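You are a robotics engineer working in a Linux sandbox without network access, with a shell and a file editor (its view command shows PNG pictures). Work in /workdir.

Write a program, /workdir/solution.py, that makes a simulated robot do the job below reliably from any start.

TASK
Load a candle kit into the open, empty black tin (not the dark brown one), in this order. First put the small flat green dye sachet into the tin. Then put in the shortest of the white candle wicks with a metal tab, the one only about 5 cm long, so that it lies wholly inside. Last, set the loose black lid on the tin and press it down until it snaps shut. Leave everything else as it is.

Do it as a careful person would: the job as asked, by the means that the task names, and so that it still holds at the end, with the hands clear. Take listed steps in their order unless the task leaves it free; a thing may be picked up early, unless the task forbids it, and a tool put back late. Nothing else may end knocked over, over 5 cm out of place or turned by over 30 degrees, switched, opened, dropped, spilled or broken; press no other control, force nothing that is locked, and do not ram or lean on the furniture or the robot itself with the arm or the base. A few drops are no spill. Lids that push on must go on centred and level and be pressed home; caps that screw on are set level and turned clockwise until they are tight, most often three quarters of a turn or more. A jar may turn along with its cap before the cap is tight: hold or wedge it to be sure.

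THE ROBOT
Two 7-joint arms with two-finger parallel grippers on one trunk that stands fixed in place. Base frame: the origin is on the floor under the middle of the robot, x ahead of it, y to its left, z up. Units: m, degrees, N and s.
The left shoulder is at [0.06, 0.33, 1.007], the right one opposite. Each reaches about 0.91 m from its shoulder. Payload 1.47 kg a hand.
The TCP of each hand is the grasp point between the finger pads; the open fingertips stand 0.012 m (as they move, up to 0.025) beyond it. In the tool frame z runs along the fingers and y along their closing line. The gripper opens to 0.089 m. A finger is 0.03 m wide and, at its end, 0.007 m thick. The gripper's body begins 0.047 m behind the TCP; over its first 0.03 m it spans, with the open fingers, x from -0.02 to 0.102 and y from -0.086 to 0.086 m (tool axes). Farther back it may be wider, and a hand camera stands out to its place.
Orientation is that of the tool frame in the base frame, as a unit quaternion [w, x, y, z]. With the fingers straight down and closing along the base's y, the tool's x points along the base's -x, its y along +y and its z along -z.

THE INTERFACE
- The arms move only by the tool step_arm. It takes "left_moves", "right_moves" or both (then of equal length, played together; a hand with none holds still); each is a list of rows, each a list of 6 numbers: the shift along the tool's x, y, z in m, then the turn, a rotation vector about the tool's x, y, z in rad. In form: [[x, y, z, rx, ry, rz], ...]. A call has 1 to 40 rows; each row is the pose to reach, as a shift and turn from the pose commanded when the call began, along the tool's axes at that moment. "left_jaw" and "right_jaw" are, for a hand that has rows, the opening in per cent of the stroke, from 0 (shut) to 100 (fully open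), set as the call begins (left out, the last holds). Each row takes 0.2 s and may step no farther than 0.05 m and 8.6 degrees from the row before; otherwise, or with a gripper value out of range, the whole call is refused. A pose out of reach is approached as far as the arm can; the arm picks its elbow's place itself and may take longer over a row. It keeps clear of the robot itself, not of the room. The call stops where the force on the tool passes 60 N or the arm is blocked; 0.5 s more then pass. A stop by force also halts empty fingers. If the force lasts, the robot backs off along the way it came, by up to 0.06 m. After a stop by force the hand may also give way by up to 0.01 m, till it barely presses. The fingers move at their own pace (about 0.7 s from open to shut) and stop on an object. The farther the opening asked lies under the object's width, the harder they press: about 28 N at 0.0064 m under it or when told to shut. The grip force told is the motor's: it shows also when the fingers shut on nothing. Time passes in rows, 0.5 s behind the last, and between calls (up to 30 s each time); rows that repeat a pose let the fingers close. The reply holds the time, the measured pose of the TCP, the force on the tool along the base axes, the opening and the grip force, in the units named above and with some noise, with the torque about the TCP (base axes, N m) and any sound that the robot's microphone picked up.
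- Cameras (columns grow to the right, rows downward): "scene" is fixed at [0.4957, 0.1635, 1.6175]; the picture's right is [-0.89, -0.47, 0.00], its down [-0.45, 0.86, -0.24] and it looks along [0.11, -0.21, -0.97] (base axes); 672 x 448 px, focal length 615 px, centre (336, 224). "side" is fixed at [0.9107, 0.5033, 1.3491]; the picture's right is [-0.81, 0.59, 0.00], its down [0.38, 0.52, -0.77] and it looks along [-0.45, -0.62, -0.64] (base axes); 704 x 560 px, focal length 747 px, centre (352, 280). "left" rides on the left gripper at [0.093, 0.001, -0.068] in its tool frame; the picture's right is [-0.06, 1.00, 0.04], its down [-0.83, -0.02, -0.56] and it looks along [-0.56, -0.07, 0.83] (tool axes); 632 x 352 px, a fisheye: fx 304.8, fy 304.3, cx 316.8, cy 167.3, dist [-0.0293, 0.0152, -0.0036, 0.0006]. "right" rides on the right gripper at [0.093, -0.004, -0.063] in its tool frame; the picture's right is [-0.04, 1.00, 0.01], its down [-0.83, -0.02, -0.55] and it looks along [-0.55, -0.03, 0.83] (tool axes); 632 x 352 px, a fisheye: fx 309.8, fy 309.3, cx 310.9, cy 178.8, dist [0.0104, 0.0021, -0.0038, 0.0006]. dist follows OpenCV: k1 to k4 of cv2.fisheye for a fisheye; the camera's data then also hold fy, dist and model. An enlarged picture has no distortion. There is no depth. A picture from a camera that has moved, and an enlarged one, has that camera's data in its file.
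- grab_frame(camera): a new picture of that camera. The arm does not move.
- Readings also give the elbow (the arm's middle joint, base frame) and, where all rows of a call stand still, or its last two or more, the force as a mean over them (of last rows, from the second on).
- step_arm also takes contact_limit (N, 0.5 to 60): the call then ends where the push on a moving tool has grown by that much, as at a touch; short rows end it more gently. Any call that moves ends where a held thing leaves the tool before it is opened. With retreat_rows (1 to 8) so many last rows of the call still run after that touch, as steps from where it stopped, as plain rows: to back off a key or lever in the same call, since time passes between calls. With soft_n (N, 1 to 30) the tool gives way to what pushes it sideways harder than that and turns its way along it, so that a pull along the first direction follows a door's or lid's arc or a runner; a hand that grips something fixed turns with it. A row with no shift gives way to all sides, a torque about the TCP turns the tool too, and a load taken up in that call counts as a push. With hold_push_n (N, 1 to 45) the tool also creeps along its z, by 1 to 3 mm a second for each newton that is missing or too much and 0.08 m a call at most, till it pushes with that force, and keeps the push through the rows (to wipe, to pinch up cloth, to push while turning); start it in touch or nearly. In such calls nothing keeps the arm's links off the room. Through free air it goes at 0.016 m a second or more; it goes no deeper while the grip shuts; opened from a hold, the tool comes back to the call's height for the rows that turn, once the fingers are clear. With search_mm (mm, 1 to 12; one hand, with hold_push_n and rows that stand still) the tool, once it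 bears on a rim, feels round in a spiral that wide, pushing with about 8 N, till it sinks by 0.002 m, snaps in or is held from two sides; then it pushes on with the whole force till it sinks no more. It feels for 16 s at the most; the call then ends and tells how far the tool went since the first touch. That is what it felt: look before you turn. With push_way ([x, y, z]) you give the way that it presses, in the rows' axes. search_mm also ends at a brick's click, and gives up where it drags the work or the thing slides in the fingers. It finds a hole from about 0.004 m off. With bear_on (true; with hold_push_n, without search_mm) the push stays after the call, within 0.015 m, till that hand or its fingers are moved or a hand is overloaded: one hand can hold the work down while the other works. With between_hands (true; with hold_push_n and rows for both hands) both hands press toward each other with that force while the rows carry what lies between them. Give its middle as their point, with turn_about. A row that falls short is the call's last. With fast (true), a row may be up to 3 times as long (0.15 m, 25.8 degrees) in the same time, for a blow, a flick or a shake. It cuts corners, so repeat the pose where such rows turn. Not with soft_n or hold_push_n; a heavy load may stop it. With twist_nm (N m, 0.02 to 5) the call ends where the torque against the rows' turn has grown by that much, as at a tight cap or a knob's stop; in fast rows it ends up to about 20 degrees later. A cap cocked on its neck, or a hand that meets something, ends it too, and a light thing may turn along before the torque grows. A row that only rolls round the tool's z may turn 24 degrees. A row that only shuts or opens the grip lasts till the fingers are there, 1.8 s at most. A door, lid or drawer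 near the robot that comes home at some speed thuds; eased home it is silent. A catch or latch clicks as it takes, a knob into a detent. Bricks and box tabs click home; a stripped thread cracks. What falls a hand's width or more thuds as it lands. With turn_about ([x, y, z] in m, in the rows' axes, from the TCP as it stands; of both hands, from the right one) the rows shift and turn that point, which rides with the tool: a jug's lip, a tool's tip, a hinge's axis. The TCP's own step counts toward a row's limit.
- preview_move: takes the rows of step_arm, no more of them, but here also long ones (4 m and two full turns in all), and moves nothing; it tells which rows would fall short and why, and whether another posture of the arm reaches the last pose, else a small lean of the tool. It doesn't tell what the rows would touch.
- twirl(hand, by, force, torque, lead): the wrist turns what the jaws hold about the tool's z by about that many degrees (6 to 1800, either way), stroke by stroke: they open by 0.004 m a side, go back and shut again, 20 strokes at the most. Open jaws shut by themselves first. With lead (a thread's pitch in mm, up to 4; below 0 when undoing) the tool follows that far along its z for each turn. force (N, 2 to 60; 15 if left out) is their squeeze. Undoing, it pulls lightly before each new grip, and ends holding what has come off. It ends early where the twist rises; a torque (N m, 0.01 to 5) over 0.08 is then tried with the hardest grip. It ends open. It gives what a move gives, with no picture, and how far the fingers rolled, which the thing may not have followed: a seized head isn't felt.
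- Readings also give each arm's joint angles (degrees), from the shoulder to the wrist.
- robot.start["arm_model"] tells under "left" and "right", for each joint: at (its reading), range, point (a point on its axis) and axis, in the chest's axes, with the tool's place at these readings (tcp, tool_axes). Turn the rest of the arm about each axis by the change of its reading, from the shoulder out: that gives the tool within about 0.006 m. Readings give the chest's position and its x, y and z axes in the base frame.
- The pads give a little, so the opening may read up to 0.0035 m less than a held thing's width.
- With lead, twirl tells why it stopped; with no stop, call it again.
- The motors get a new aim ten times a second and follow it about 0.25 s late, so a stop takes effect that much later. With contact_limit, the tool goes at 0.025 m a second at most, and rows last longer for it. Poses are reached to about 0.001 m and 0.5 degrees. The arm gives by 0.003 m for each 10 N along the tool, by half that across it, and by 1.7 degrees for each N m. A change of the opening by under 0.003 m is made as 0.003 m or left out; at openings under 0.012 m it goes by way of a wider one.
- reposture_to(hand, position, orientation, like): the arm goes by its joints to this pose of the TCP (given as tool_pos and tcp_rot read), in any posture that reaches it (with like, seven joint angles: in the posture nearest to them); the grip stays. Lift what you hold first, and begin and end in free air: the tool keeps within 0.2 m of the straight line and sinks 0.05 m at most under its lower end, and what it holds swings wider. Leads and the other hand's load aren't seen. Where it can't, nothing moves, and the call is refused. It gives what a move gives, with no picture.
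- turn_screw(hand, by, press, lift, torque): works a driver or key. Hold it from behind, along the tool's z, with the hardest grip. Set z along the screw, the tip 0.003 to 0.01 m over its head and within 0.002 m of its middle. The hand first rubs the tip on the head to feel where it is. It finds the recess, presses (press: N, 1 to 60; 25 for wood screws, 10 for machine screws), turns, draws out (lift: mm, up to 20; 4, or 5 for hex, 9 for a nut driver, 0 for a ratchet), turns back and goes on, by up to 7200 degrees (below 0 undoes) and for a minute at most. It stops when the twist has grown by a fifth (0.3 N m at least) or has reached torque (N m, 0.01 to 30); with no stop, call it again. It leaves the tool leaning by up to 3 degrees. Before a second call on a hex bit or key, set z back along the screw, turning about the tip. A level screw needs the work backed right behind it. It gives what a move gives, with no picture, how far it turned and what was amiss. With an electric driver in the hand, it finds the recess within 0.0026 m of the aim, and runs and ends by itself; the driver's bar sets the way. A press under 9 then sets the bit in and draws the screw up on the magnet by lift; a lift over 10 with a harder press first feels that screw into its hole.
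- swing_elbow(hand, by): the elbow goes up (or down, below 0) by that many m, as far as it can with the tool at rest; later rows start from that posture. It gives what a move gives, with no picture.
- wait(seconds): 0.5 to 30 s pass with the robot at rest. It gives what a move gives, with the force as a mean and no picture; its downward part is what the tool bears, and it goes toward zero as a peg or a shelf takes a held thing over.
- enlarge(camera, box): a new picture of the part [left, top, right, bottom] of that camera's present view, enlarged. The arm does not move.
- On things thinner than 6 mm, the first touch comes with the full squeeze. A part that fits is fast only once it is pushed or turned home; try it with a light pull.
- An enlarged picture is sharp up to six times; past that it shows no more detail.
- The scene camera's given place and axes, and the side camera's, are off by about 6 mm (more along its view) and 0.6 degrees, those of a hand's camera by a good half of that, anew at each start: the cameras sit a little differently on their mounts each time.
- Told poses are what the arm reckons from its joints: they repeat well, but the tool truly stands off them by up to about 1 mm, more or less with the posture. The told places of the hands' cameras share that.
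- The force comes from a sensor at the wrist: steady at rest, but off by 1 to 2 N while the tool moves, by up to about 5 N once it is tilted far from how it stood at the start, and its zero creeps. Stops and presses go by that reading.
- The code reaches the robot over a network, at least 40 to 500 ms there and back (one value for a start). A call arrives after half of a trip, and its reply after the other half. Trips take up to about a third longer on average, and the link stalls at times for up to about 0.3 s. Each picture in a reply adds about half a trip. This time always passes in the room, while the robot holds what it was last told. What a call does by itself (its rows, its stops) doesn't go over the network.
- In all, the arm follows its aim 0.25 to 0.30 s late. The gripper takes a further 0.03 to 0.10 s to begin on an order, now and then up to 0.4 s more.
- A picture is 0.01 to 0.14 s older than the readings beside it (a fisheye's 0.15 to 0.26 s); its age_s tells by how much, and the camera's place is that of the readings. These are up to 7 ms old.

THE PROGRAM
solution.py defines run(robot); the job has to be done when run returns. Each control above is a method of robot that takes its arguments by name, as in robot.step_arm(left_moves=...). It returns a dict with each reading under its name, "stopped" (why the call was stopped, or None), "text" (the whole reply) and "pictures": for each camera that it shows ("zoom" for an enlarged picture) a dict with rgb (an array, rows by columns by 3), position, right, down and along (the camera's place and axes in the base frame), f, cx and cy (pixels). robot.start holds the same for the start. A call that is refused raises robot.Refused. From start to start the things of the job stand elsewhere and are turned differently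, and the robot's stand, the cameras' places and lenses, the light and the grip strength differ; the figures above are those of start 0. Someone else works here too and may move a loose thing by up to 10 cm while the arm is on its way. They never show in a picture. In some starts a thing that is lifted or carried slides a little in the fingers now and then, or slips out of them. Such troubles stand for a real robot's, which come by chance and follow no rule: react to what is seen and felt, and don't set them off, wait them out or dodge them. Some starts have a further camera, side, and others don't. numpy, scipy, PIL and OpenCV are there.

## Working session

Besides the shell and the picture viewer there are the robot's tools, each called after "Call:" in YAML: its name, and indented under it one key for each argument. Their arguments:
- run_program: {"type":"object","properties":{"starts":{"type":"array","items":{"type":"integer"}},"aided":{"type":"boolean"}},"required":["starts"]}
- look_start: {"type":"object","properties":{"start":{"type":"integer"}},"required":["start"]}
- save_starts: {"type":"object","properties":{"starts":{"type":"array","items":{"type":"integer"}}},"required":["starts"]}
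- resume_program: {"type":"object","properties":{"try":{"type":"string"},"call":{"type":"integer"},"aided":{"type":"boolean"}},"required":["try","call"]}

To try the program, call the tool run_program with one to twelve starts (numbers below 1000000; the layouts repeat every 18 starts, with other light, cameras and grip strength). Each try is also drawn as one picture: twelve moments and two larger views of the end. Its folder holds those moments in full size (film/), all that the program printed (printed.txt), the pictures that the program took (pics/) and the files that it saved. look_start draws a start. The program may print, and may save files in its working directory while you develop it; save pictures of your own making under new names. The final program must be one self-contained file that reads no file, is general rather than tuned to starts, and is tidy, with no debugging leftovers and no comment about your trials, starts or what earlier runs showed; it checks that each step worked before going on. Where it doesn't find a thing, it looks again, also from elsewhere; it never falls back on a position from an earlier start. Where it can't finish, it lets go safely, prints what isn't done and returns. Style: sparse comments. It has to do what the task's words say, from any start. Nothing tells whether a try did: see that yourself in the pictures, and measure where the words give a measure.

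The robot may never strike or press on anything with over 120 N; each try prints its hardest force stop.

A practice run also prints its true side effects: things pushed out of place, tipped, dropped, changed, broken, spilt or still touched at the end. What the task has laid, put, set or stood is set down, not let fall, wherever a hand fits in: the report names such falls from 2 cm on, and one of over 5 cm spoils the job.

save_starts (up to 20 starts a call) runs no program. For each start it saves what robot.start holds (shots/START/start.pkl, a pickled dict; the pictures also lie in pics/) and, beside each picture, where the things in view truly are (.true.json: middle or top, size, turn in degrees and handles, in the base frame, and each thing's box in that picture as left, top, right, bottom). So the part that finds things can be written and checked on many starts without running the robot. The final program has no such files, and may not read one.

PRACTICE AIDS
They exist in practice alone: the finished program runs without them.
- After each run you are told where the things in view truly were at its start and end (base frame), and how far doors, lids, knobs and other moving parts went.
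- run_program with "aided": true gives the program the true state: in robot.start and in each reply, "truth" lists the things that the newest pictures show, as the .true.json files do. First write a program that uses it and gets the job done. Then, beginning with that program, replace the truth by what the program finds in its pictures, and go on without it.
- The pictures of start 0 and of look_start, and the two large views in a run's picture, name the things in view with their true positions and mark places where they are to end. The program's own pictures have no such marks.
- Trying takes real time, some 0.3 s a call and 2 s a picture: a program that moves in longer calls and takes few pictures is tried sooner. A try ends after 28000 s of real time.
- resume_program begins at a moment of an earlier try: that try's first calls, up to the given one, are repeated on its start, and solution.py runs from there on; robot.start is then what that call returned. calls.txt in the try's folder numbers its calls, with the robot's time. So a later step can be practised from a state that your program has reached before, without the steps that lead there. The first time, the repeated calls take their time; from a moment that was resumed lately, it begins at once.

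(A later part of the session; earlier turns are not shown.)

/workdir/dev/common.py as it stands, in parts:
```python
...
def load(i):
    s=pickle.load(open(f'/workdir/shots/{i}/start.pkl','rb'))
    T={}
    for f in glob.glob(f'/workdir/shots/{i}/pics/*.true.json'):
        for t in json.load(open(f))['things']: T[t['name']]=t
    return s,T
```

View /tmp/a.png

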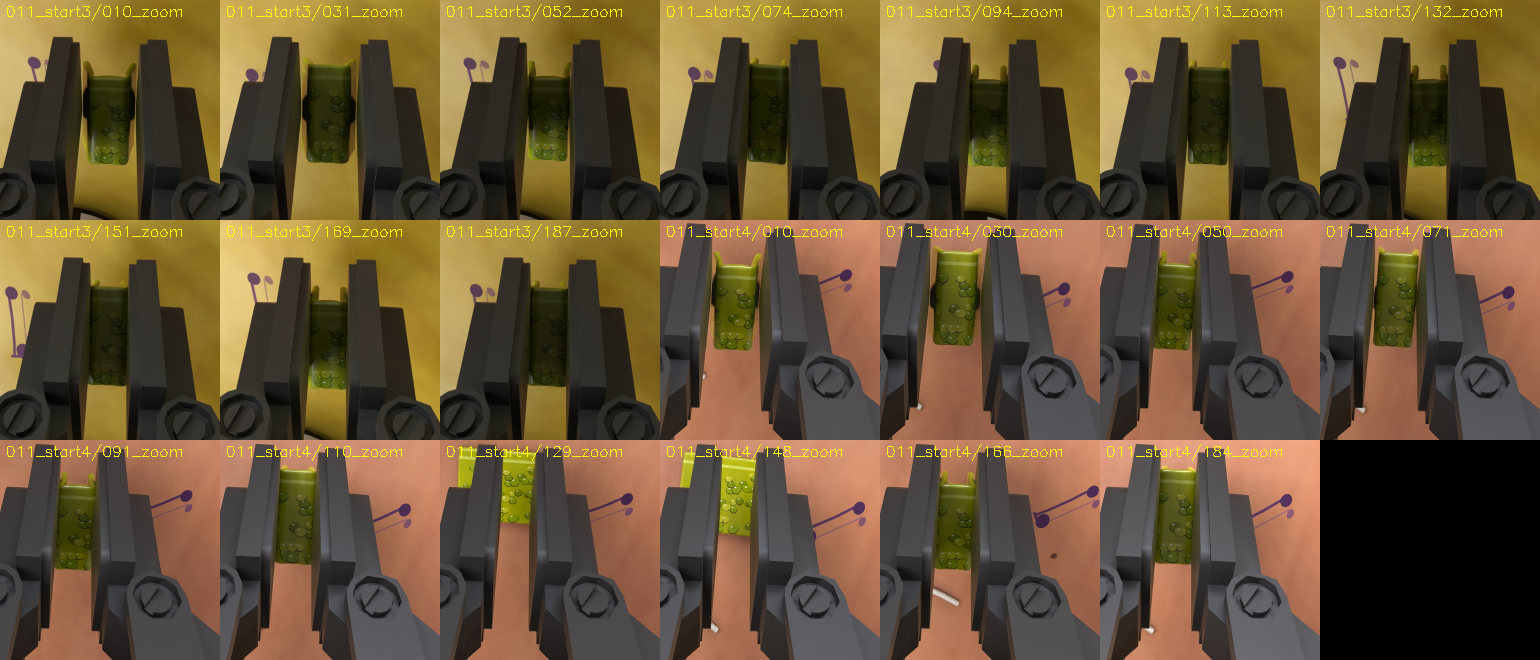

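```bash
cd /workdir; ls; ls dev runs shots; cat dev/base.py; cat dev/common.py; cat dev/pr.sh; cat mont.py
```

```text
dev
mont.py
pics
runs
shots
solution.py
start0
dev:
base.py
common.py
pr.sh

runs:
002_start3
004_start3
005_start3
006_start3
007_start3
008_start3
009_start17
009_start3
009_start4
010_start3
011_start3
011_start4

shots:
0
1
10
11
12
13
14
15
16
17
18
19
2
20
21
22
23
24
25
26
27
28
29
3
30
31
32
33
34
35
4
5
6
7
8
9
import numpy as np, pickle
from scipy.spatial.transform import Rotation as Rot
from scipy.optimize import least_squares

def quat_R(q): return Rot.from_quat([q[1],q[2],q[3],q[0]]).as_matrix()
def R_quat(R):
    q=Rot.from_matrix(R).as_quat(); return [float(q[3]),float(q[0]),float(q[1]),float(q[2])]
def rot(ax,deg): return Rot.from_euler(ax,deg,degrees=True).as_matrix()
def down(yaw=0,tilt=0):
    "camera side (tool x) toward yaw; tilt>0: fingers point toward yaw"
    return rot('z',yaw)@np.diag([1.,-1,-1])@rot('y',tilt)
class Arm:
    def __init__(s,robot,h):
        s.robot,s.h=robot,h; s.r=robot.start; s.sync(); s.m=robot.start['arm_model'][h]; s.chest=np.array(robot.start['chest position'])
        s.sh=s.chest+s.m['point'][0]
    def fk(s,q):
        R=np.eye(3);t=np.zeros(3)
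        for a,p,d in zip(s.m['axis'],s.m['point'],np.radians(np.array(q)-s.m['at'])):
            Q=Rot.from_rotvec(np.array(a)*d).as_matrix(); t=t+R@(p-Q@p); R=R@Q
        return R@s.m['tcp']+t+s.chest, R@np.array(s.m['tool_axes']).T
    def az(s,p): return np.degrees(np.arctan2(p[1]-s.sh[1],p[0]-s.sh[0]))
    def ik(s,p,R):
        q0=np.array([s.az(p)*s.m['axis'][0][2],30,0,90,0,60,0.])
        def f(q):
            P,Q=s.fk(q); return np.r_[(P-p)*10,Rot.from_matrix(Q@R.T).as_rotvec(),q[2]*1e-3]
        lo,hi=np.array(s.m['range']).T
        o=least_squares(f,q0,bounds=(lo,hi)); return o.x,np.abs(o.fun).max()
    def sync(s):
        s.p=np.array(s.r[s.h+'_tool_pos']); s.R=quat_R(s.r[s.h+'_tcp_rot'])
    def log(s,tag):
        r,h=s.r,s.h
        extra=[l for l in r['text'].split('\n') if not l.startswith(('left_','right_','chest','clock')) and 'joints allow' not in l]
        print(tag,'t',r['clock'],'p',r[h+'_tool_pos'],'F',r.get(h+'_mean force',r[h+'_force']),'T',r[h+'_torque'],'w',r[h+'_gripper_width'],r[h+'_grip_force'],[e[:150] for e in extra])
    def posture(s,p,R):
        q,e=s.ik(np.array(p),R); print('ik',q.round(1),e)
        s.r=s.robot.reposture_to(hand=s.h,position=[float(x) for x in p],orientation=R_quat(R),like=[float(x) for x in q]); s.p,s.R=np.array(p,float),R; s.log('REPOSTURE')
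    def go(s,p=None,R=None,jaw=None,step=0.03,hold=0,**kw):
        p=s.p if p is None else np.array(p,float); R=s.R if R is None else R
        d=s.R.T@(p-s.p); w=Rot.from_matrix(s.R.T@R).as_rotvec()
        n=int(max(1,np.ceil(np.linalg.norm(d)/step),np.ceil(np.degrees(np.linalg.norm(w))/8)))
        rows=[[float(x) for x in np.r_[d,w]*k/n] for k in range(1,n+1)]; rows+=[rows[-1]]*hold
        a={s.h+'_moves':rows}
        if jaw is not None: a[s.h+'_jaw']=jaw
        s.r=s.robot.step_arm(**a,**kw); s.p,s.R=p,R
        s.log(f'GO {p.round(4)} {jaw} {kw}')
        if s.r['stopped'] or 'out of reach' in s.r['text'] or kw: s.sync()
        return s.r
def truth(r): return {t['name']:t for t in r['truth']}
S,W,TIN,LID='green dye sachet','very short tabbed candle wick','black tin','black tin lid'

def ext(w): return float(np.interp(w,[0,.0129,.0269,.036,.0448,.0619,.0759,.0889],[.0241,.0248,.0248,.0244,.0235,.0204,.0169,.0121]))
def pc(w): return float(np.clip(w/0.0889*100,0,100))
def wrap(a,period): return (a+period/2)%period-period/2
def show(robot,*names,box=(216,150,416,350)):
    r=robot.enlarge(camera='right',box=list(box)); T=truth(r)
    for n in names: print('    ',T.get(n))
    return T
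import pickle,json,glob,numpy as np,cv2
def load(i):
    s=pickle.load(open(f'/workdir/shots/{i}/start.pkl','rb'))
    T={}
    for f in glob.glob(f'/workdir/shots/{i}/pics/*.true.json'):
        for t in json.load(open(f))['things']: T[t['name']]=t
    return s,T
sed "s/the force on the tool changed.*//; s/{'name': //; s/'size': \[[^]]*\], //; s/'centre': //; s/'stops so far[^']*'//" $1/printed.txt | cut -c1-260
import sys,cv2,numpy as np,os
def mont(files,out,cols=2,w=None,label=True):
    ims=[cv2.imread(f) if isinstance(f,str) else f for f in files]
    if w: ims=[cv2.resize(m,(w,int(m.shape[0]*w/m.shape[1])),interpolation=cv2.INTER_AREA) for m in ims]
    H=max(m.shape[0] for m in ims);W=max(m.shape[1] for m in ims)
    rows=(len(ims)+cols-1)//cols
    o=np.zeros((rows*H,cols*W,3),np.uint8)
    for i,m in enumerate(ims):
        m=m.copy()
        if label and isinstance(files[i],str): cv2.putText(m,'/'.join(files[i].split('/')[-3::2])[:-4],(5,16),0,0.5,(0,255,255),1)
        o[i//cols*H:i//cols*H+m.shape[0],i%cols*W:i%cols*W+m.shape[1]]=m
    cv2.imwrite(out,o)
if __name__=='__main__':
    mont(sys.argv[4:],sys.argv[1],int(sys.argv[2]),int(sys.argv[3]) or None)
```

```bash
cd /workdir; sed -n '/^def run/,$p' solution.py; cat shots/0/pics/000_scene.true.json | head -150; cat shots/0/pics/000_left.json
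```

```text
def run(robot):
    T=truth(robot.start); z0,zt=T[TIN]['foot_top_z']; tin=np.array(T[TIN]['centre']); tin[2]=z0
    a=Arm(robot,'right'); b=Arm(robot,'left')
    b.go([0.42,0.33,z0+0.3])
    B=(265,190,400,325)
    up=lambda d:np.array([0,0,d])
    c0=c=np.array(T[S]['centre']); w=T[S]['size'][0]; c[2]=z0
    yaw=a.az(c)+wrap(T[S]['yaw']+90-a.az(c),180)
    R=down(yaw,25); K=np.array([-0.012,0,ext(w)]); g=c-R@K
    a.posture(g+up(.15),R)
    log=a.log; a.log=lambda t:None
    f=lambda s:(np.round((np.array(s['foot_top_z'])-z0)*1000).astype(int).tolist(),s['tilt'])
    for fr,tilt in [(fr,t) for fr in (0.5,0.45,0.4,0.3,0) for t in (18,32)]:
        c=np.array(T[S]['centre']); c[2]=z0
        yaw=yaw+wrap(T[S]['yaw']+90-yaw,180)
        R=down(yaw,tilt); g=c-R@K
        a.go(g+up(0.007),R,jaw=pc(w+0.007),hold=2)
        a.go(g-up(0.008),step=0.001,contact_limit=2); zc=a.p[2]
        a.go([g[0],g[1],zc-0.002],hold=1)
        r=a.go(jaw=pc(w*fr),hold=4); o=[f(truth(r)[S]),r['right_gripper_width'],r['right_grip_force']]
        r=a.go(g+up(0.02),step=0.005); o+=[f(truth(r)[S])]
        show(robot,box=B)
        for k in range(4):
            a.go(g+up(0.02)+[0.02,0,0],step=0.02); r=a.go(g+up(0.02),step=0.02,hold=8)
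        o+=[f(truth(r)[S]),r['right_gripper_width'],r['right_grip_force']]
        g=c0-R@K; r=a.go(g+up(0.025)); p1=np.array(truth(r)[S]['centre'])
        r=a.go(jaw=pc(w+0.002),hold=3); T=truth(r); o+=[f(T[S]),((T[S]['centre']-p1)*1000).round()]
        print('fr',fr,tilt,*o)
    a.go(a.p+up(0.06))
    c=np.array(T[LID]['centre']); D=T[LID]['size'][1]
    tilt=25; R=down(a.az(c),tilt)
    off=R@np.array([-0.008,0,ext(D)]); low=(R@np.array([-0.015,0,ext(D)]))[2]
    g=np.array([c[0]-off[0],c[1]-off[1],z0+0.0015-low])
    a.go(g+[0,0,0.07],R,jaw=pc(D+0.014))
    a.go(g,step=0.01,hold=2)
    a.go(jaw=pc(D-0.006),hold=5)
    a.go(g+[0,0,0.045],step=0.01)
    t=show(robot); h=a.p[2]
    t=truth(robot.grab_frame(camera='right'))
    for dx,dy in [(0,0),(1.5,0),(-1.5,0),(0,1.5),(0,-1.5),(2.5,0),(-2.5,0),(0,2.5),(0,-2.5),(4,0),(-4,0),(0,4),(6,0)]:
        tc=np.array(t[TIN]['centre']) if TIN in t else tin
        d=tc-t[LID]['centre']+rot('z',a.az(c))@[dx/1000,dy/1000,0]; d[2]=0
        a.sync(); r=a.go(a.p+d,step=0.02,hold=2)
        if TIN not in t: r=robot.grab_frame(camera='right')
        t0=truth(r)
        r=a.go(a.p+[0,0,-0.025],step=0.001,contact_limit=4); t=truth(r)
        print('off',dx,dy,(np.array(t0[LID]['centre'])-t0[TIN]['centre']).round(4)*1000,(np.array(t[LID]['centre'])-t[TIN]['centre']).round(4)*1000,t[LID]['tilt'],t[TIN]['tilt'],r['right_tool_pos'],r['right_force'],r['right_torque'],r.get('heard'))
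        r=a.go([a.p[0],a.p[1],h],step=0.004); t=truth(r)
    d=np.array(t[TIN]['centre'])-t[LID]['centre']; d[2]=0
    a.sync(); a.go(a.p+d,hold=2)
    a.log=log
    a.go(a.p+[0,0,-0.025],step=0.001,contact_limit=4)
    for k in range(5): a.go(a.p-up(0.004),step=0.001,hold=2)
    show(robot,LID,TIN)
    a.go(a.p+up(0.02),step=0.002); a.go(jaw=100,hold=3); a.go(a.p+up(0.05))
    print(' '*3000)
{"time_s": 0.0, "things": [{"name": "green dye sachet", "centre": [0.754, 0.102, 0.721], "size": [0.033, 0.029, 0.002], "yaw": -76.0, "tilt": 0, "foot_top_z": [0.72, 0.723], "box": [179, 244, 204, 270]}, {"name": "black tin", "centre": [0.584, 0.111, 0.738], "size": [0.063, 0.063, 0.035], "yaw": -15.0, "tilt": 0, "foot_top_z": [0.72, 0.755], "box": [267, 292, 313, 339]}, {"name": "very short tabbed candle wick", "centre": [0.631, -0.064, 0.724], "size": [0.048, 0.012, 0.011], "yaw": 131.0, "tilt": 8, "foot_top_z": [0.715, 0.732], "box": [312, 181, 324, 212]}, {"name": "scale unit key", "centre": [0.638, 0.307, 0.742], "handles": [[0.638, 0.307, 0.743]], "moves": "slides", "axis": [0.11, 0.0, -0.99], "now": -0.0, "shut_open": [0.0, 0.001], "box": [176, 420, 190, 434]}, {"name": "scale tare key", "centre": [0.637, 0.327, 0.742], "handles": [[0.637, 0.327, 0.743]], "moves": "slides", "axis": [0.11, 0.0, -0.99], "now": -0.0, "shut_open": [0.0, 0.001], "box": [169, 433, 183, 448]}, {"name": "scale power key", "centre": [0.637, 0.346, 0.742], "handles": [[0.637, 0.346, 0.743]], "moves": "slides", "axis": [0.11, 0.0, -0.99], "now": -0.0, "shut_open": [0.0, 0.001]}, {"name": "white paper serviette", "centre": [0.711, 0.222, 0.722], "corners": [[0.777, 0.195, 0.727], [0.769, 0.266, 0.722], [0.642, 0.245, 0.721], [0.657, 0.175, 0.722]], "top_z": 0.728, "own_corners": [[0.642, 0.245, 0.721],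 [0.649, 0.253, 0.721], [0.769, 0.266, 0.722], [0.76, 0.271, 0.721]], "lies_open": 0.53, "box": [121, 305, 223, 385]}, {"name": "white kitchen scale", "centre": [0.713, 0.363, 0.737], "size": [0.157, 0.226, 0.034], "yaw": -89.0, "tilt": 0, "foot_top_z": [0.72, 0.754], "box": [32, 365, 214, 448]}, {"name": "dark blue rag", "centre": [0.699, -0.179, 0.727], "corners": [[0.792, -0.174, 0.723], [0.607, -0.13, 0.723], [0.61, -0.206, 0.729], [0.773, -0.243, 0.728]], "top_z": 0.74, "own_corners": [[0.607, -0.13, 0.723], [0.651, -0.11, 0.724], [0.792, -0.174, 0.723], [0.764, -0.132, 0.723]], "lies_open": 0.55, "box": [262, 57, 376, 168]}, {"name": "wick sticker", "centre": [0.808, 0.208, 0.721], "size": [0.016, 0.018, 0.001], "yaw": -136.0, "tilt": 0, "foot_top_z": [0.72, 0.722], "box": [114, 296, 128, 311]}]}{"position": [0.3619, 0.257, 1.0554], "right": [0.0561, 0.9976, -0.04], "down": [0.8272, -0.0241, 0.5613], "along": [0.559, -0.0646, -0.8267], "f": 304.8, "cx": 316.8, "cy": 167.3, "fy": 304.3, "dist": [-0.0293, 0.0152, -0.0036, 0.0006], "model": "fisheye", "age_s": 0.187}
```

View /workdir/start0/pics/000_scene.png

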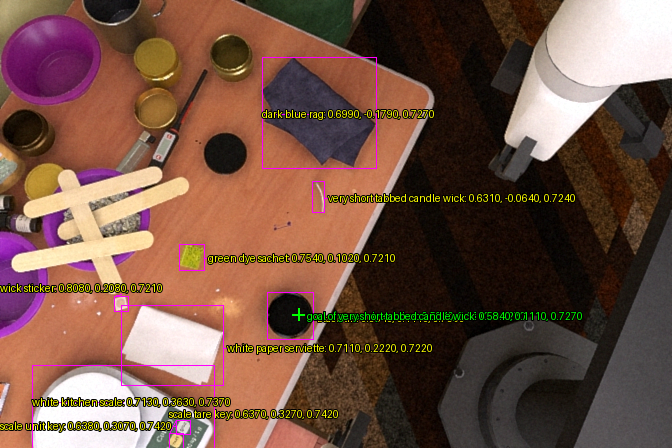

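```bash
cd /workdir; python mont.py pics/m1.png 3 640 $(for i in 18 19 20 21 22 23 24 25 26; do echo shots/$i/pics/000_scene.png; done); python mont.py pics/m2.png 3 640 $(for i in 27 28 29 30 31 32 33 34 35; do echo shots/$i/pics/000_scene.png; done)
```

```text
(no output)
```

View /workdir/pics/m1.png

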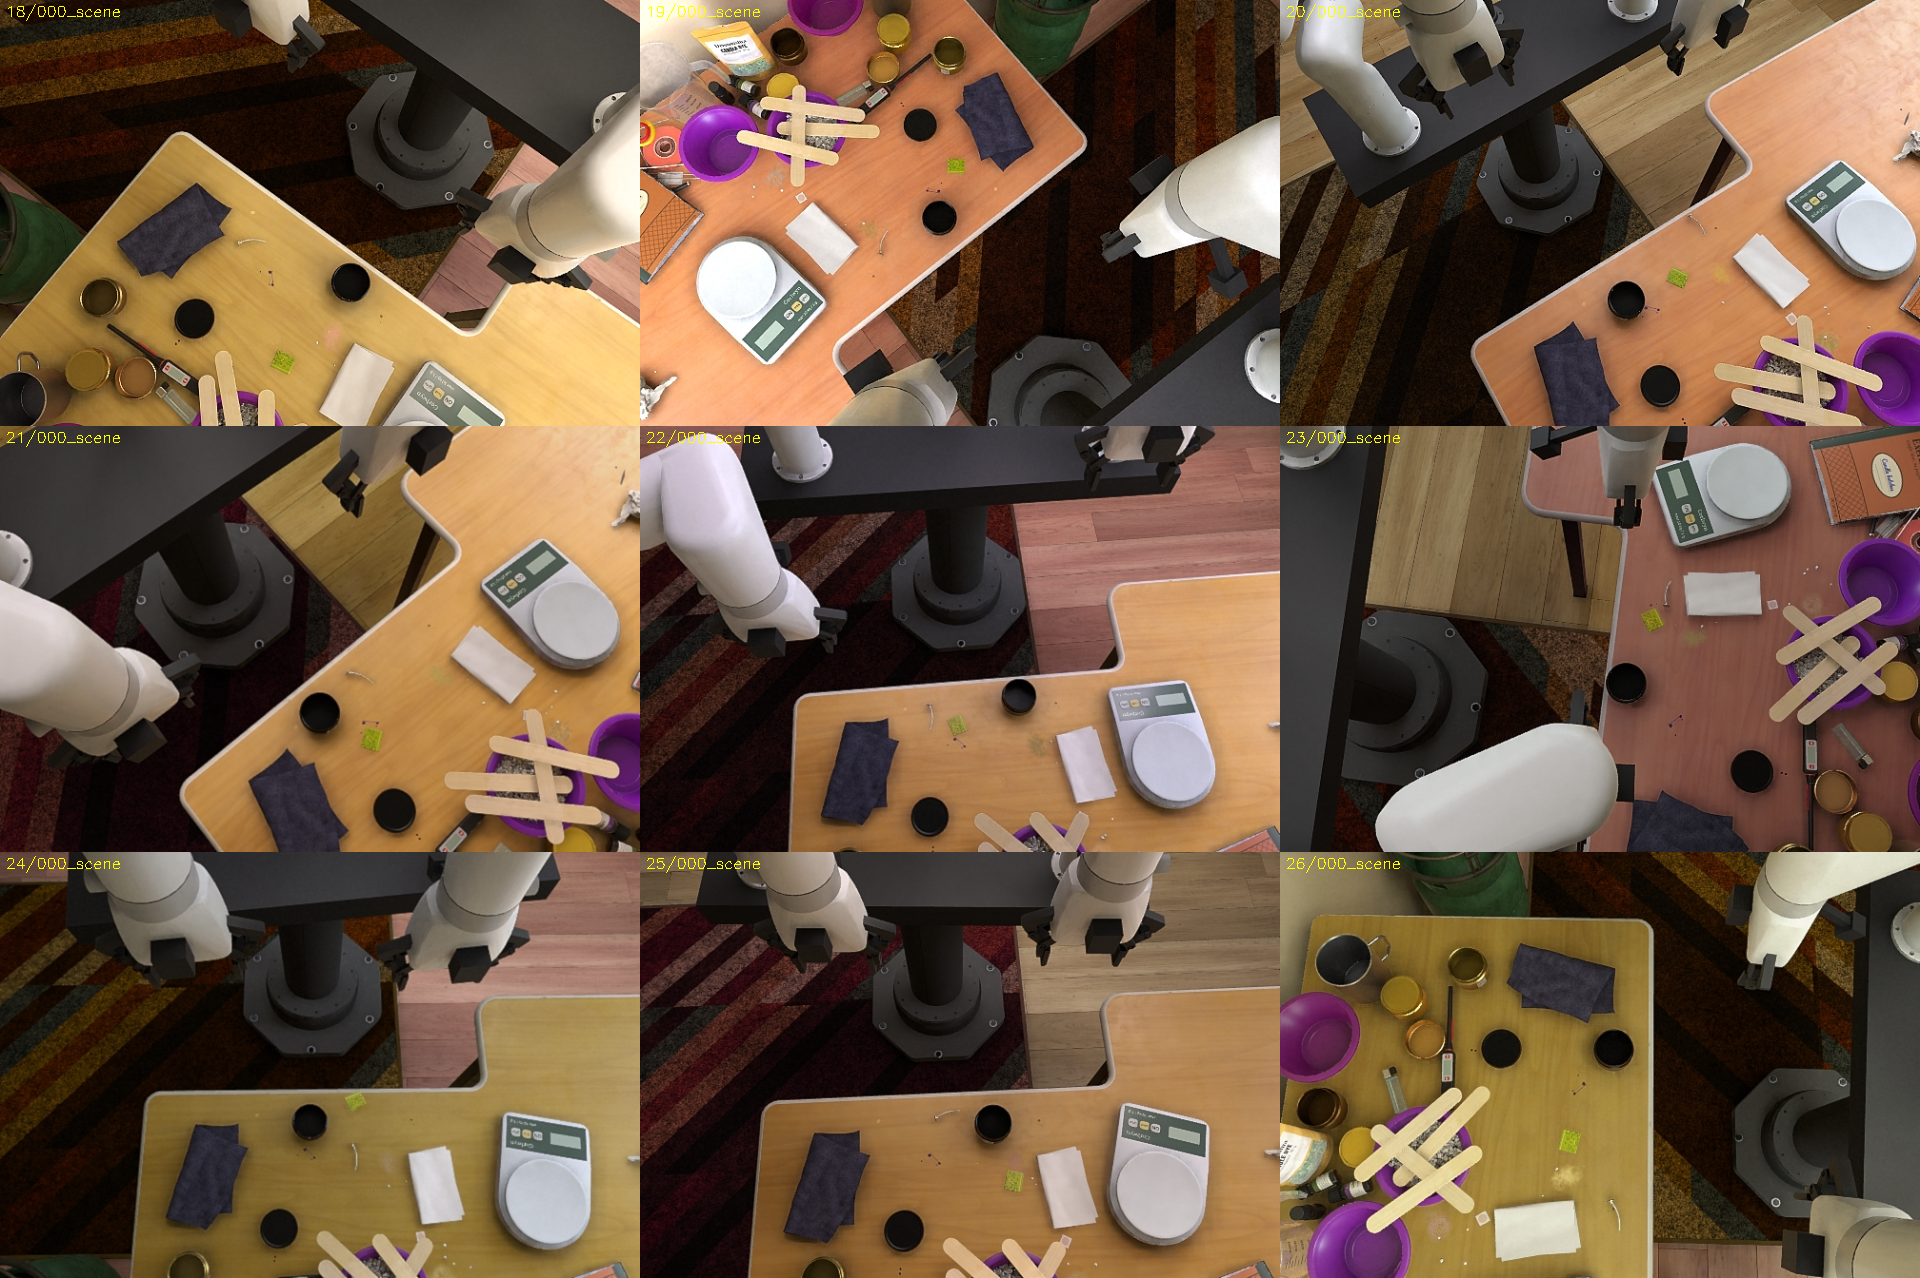

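View /workdir/pics/m2.png

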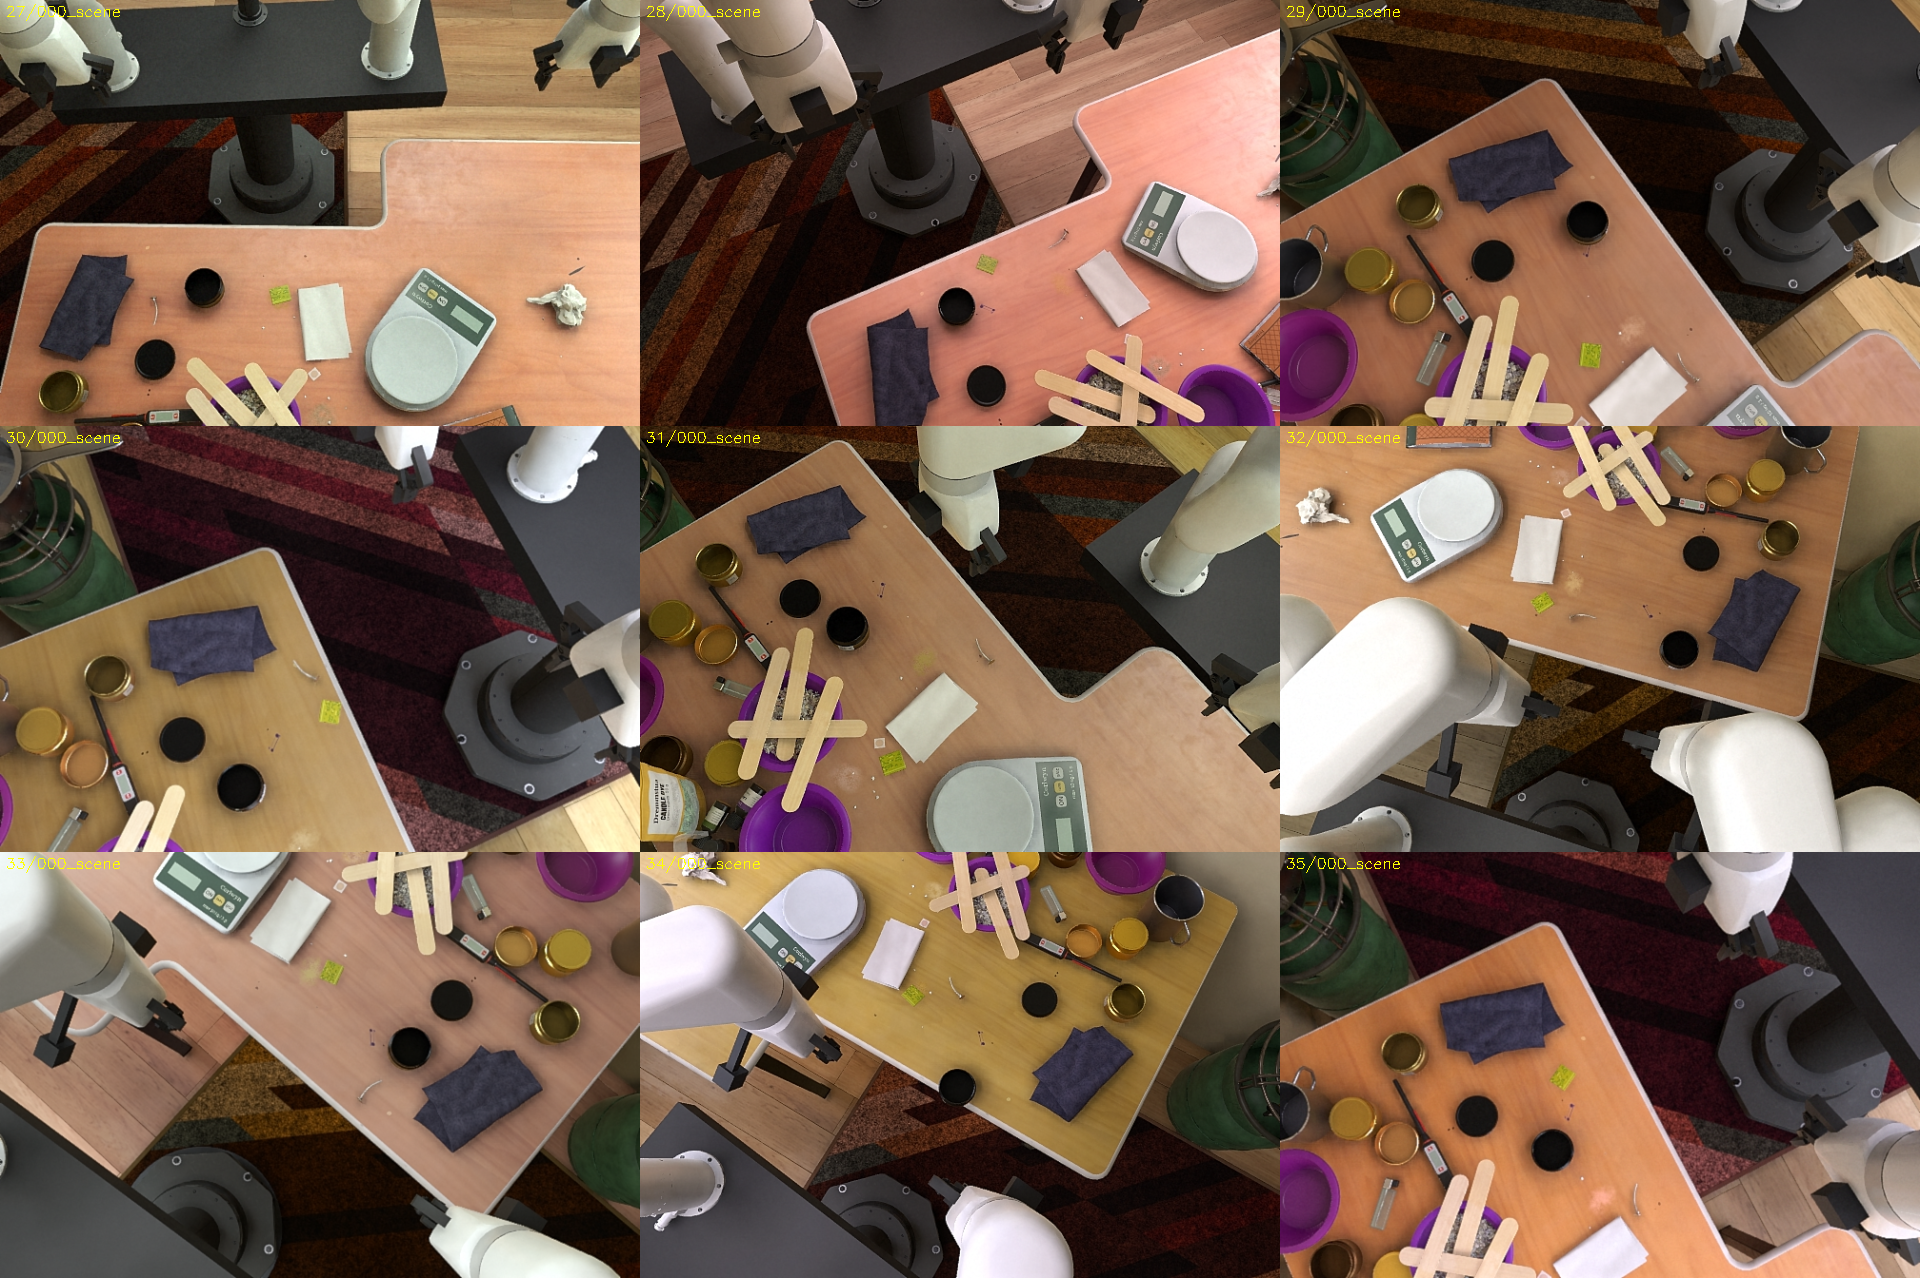

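```bash
cd /workdir/dev; cat > t.py <<'E'
from common import *
S,W,TIN,LID='green dye sachet','very short tabbed candle wick','black tin','black tin lid'
np.set_printoptions(precision=3,suppress=True)
for i in range(18):
  for j in (i,i+18):
    s,T=load(j)
    c=s['pictures']['scene']
    print(j,'z0',T[TIN]['foot_top_z'],'tin',T[TIN]['centre'][:2],T[TIN]['size'][0],'S',T[S]['centre'][:2],T[S]['size'][:2],T[S]['yaw'],T[S]['tilt'],'W',T[W]['centre'][:2],T[W]['size'][0],T[W]['yaw'],T[W]['tilt'],'cam',np.array(c['position']),c['f'],c['rgb'].shape[:2],'side' in s['pictures'])
E
python t.py
```

```text
0 z0 [0.72, 0.755] tin [0.584, 0.111] 0.063 S [0.754, 0.102] [0.033, 0.029] -76.0 0 W [0.631, -0.064] 0.048 131.0 8 cam [0.496 0.164 1.617] 615.4 (448, 672) True
18 z0 [0.72, 0.755] tin [0.584, 0.111] 0.063 S [0.754, 0.102] [0.033, 0.029] -76.0 0 W [0.631, -0.064] 0.048 131.0 8 cam [0.681 0.102 1.617] 551.2 (448, 672) True
1 z0 [0.705, 0.739] tin [0.618, 0.0] 0.062 S [0.685, -0.086] [0.033, 0.029] 53.0 0 W [0.644, 0.109] 0.047 -51.0 8 cam [ 0.462 -0.026  1.599] 587.8 (448, 672) True
19 z0 [0.705, 0.739] tin [0.618, 0.0] 0.062 S [0.685, -0.086] [0.033, 0.029] 53.0 0 W [0.644, 0.109] 0.047 -51.0 8 cam [0.489 0.057 1.597] 502.8 (448, 672) True
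2 z0 [0.767, 0.804] tin [0.665, -0.13] 0.067 S [0.684, -0.02] [0.035, 0.031] 29.0 0 W [0.622, 0.077] 0.051 2.0 6 cam [ 0.751 -0.055  1.706] 430.0 (448, 672) True
20 z0 [0.767, 0.804] tin [0.665, -0.13] 0.067 S [0.684, -0.02] [0.035, 0.031] 29.0 0 W [0.622, 0.077] 0.051 2.0 6 cam [ 0.773 -0.266  1.661] 494.7 (448, 672) True
3 z0 [0.691, 0.725] tin [0.565, -0.063] 0.061 S [0.645, -0.024] [0.032, 0.028] -54.0 0 W [0.559, 0.025] 0.046 28.0 8 cam [0.755 0.026 1.53 ] 546.3 (448, 672) True
21 z0 [0.691, 0.725] tin [0.565, -0.063] 0.061 S [0.645, -0.024] [0.032, 0.028] -54.0 0 W [0.559, 0.025] 0.046 28.0 8 cam [ 0.677 -0.16   1.548] 584.0 (448, 672) True
4 z0 [0.693, 0.726] tin [0.611, 0.065] 0.06 S [0.649, -0.047] [0.032, 0.028] 17.0 0 W [0.632, -0.095] 0.046 -3.0 8 cam [ 0.836 -0.096  1.544] 485.0 (448, 672) True
22 z0 [0.693, 0.726] tin [0.611, 0.065] 0.06 S [0.649, -0.047] [0.032, 0.028] 17.0 0 W [0.632, -0.095] 0.046 -3.0 8 cam [ 0.879 -0.064  1.594] 542.7 (448, 672) True
5 z0 [0.677, 0.71] tin [0.583, -0.041] 0.06 S [0.622, 0.064] [0.031, 0.028] -63.0 0 W [0.646, 0.109] 0.045 81.0 8 cam [ 0.54  -0.103  1.584] 615.4 (448, 672) True
23 z0 [0.677, 0.71] tin [0.583, -0.041] 0.06 S [0.622, 0.064] [0.031, 0.028] -63.0 0 W [0.646, 0.109] 0.045 81.0 8 cam [ 0.562 -0.175  1.575] 615.4 (448, 672) True
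6 z0 [0.679, 0.713] tin [0.564, -0.059] 0.06 S [0.532, 0.024] [0.031, 0.028] 109.0 0 W [0.629, 0.009] 0.045 0.0 8 cam [ 0.535 -0.172  1.572] 615.4 (448, 672) True
24 z0 [0.679, 0.713] tin [0.564, -0.059] 0.06 S [0.532, 0.024] [0.031, 0.028] 109.0 0 W [0.629, 0.009] 0.045 0.0 8 cam [ 0.721 -0.066  1.545] 522.6 (448, 672) True
7 z0 [0.722, 0.757] tin [0.615, 0.136] 0.063 S [0.711, 0.171] [0.033, 0.029] -12.0 0 W [0.595, 0.057] 0.048 110.0 8 cam [ 0.819 -0.017  1.592] 477.8 (448, 672) True
25 z0 [0.722, 0.757] tin [0.615, 0.136] 0.063 S [0.711, 0.171] [0.033, 0.029] -12.0 0 W [0.595, 0.057] 0.048 110.0 8 cam [0.814 0.078 1.578] 527.1 (448, 672) True
8 z0 [0.766, 0.803] tin [0.617, -0.015] 0.068 S [0.672, 0.149] [0.035, 0.031] -96.0 0 W [0.579, 0.259] 0.051 115.0 6 cam [ 0.565 -0.006  1.673] 615.4 (448, 672) True
26 z0 [0.766, 0.803] tin [0.617, -0.015] 0.068 S [0.672, 0.149] [0.035, 0.031] -96.0 0 W [0.579, 0.259] 0.051 115.0 6 cam [0.599 0.209 1.679] 565.4 (448, 672) True
9 z0 [0.792, 0.83] tin [0.63, -0.085] 0.069 S [0.647, 0.055] [0.036, 0.032] -79.0 0 W [0.666, -0.182] 0.053 2.0 8 cam [ 0.737 -0.075  1.708] 503.8 (448, 672) True
27 z0 [0.792, 0.83] tin [0.63, -0.085] 0.069 S [0.647, 0.055] [0.036, 0.032] -79.0 0 W [0.666, -0.182] 0.053 2.0 8 cam [0.921 0.108 1.809] 577.2 (448, 672) True
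10 z0 [0.713, 0.748] tin [0.628, -0.125] 0.062 S [0.58, -0.04] [0.033, 0.029] -138.0 0 W [0.597, 0.098] 0.047 -73.0 8 cam [ 0.759 -0.051  1.602] 579.1 (448, 672) True
28 z0 [0.713, 0.748] tin [0.628, -0.125] 0.062 S [0.58, -0.04] [0.033, 0.029] -138.0 0 W [0.597, 0.098] 0.047 -73.0 8 cam [ 0.781 -0.187  1.556] 499.1 (448, 672) True
11 z0 [0.772, 0.81] tin [0.653, -0.04] 0.068 S [0.748, 0.15] [0.036, 0.031] -125.0 0 W [0.624, 0.236] 0.052 -85.0 8 cam [0.79  0.095 1.679] 508.4 (448, 672) True
29 z0 [0.772, 0.81] tin [0.653, -0.04] 0.068 S [0.748, 0.15] [0.036, 0.031] -125.0 0 W [0.624, 0.236] 0.052 -85.0 8 cam [0.772 0.223 1.653] 572.2 (448, 672) True
12 z0 [0.761, 0.798] tin [0.752, 0.004] 0.067 S [0.589, -0.055] [0.035, 0.031] -121.0 0 W [0.601, -0.133] 0.051 -62.0 6 cam [ 0.622 -0.266  1.624] 615.4 (448, 672) True
30 z0 [0.761, 0.798] tin [0.752, 0.004] 0.067 S [0.589, -0.055] [0.035, 0.031] -121.0 0 W [0.601, -0.133] 0.051 -62.0 6 cam [0.672 0.127 1.651] 615.4 (448, 672) True
13 z0 [0.788, 0.826] tin [0.622, -0.574] 0.068 S [0.694, -0.347] [0.036, 0.032] -18.0 0 W [0.461, -0.406] 0.052 -97.0 8 cam [ 0.582 -0.469  1.797] 484.5 (448, 672) True
31 z0 [0.788, 0.826] tin [0.622, -0.574] 0.068 S [0.694, -0.347] [0.036, 0.032] -18.0 0 W [0.461, -0.406] 0.052 -97.0 8 cam [ 0.695 -0.167  1.73 ] 615.4 (448, 672) True
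14 z0 [0.795, 0.833] tin [0.56, -0.106] 0.07 S [0.579, 0.173] [0.037, 0.032] 142.0 0 W [0.573, 0.087] 0.053 -75.0 8 cam [0.575 0.037 1.718] 580.5 (448, 672) True
32 z0 [0.795, 0.833] tin [0.56, -0.106] 0.07 S [0.579, 0.173] [0.037, 0.032] 142.0 0 W [0.573, 0.087] 0.053 -75.0 8 cam [ 0.359 -0.019  1.696] 504.5 (448, 672) True
15 z0 [0.771, 0.809] tin [0.635, -0.168] 0.069 S [0.672, 0.014] [0.036, 0.032] -169.0 0 W [0.544, -0.155] 0.052 -14.0 8 cam [ 0.718 -0.093  1.823] 397.6 (448, 672) True
33 z0 [0.771, 0.809] tin [0.635, -0.168] 0.069 S [0.672, 0.014] [0.036, 0.032] -169.0 0 W [0.544, -0.155] 0.052 -14.0 8 cam [ 0.436 -0.132  1.67 ] 574.4 (448, 672) True
16 z0 [0.795, 0.834] tin [0.507, 0.011] 0.069 S [0.611, 0.194] [0.036, 0.032] 82.0 0 W [0.674, 0.134] 0.053 64.0 8 cam [0.726 0.08  1.685] 475.1 (448, 672) True
34 z0 [0.795, 0.834] tin [0.507, 0.011] 0.069 S [0.611, 0.194] [0.036, 0.032] 82.0 0 W [0.674, 0.134] 0.053 64.0 8 cam [ 0.399 -0.063  1.694] 500.4 (448, 672) True
17 z0 [0.693, 0.727] tin [0.696, -0.072] 0.061 S [0.629, -0.162] [0.032, 0.028] 25.0 0 W [0.624, 0.052] 0.047 -119.0 8 cam [0.821 0.037 1.569] 615.4 (448, 672) True
35 z0 [0.693, 0.727] tin [0.696, -0.072] 0.061 S [0.629, -0.162] [0.032, 0.028] 25.0 0 W [0.624, 0.052] 0.047 -119.0 8 cam [ 0.659 -0.027  1.578] 615.4 (448, 672) True
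```

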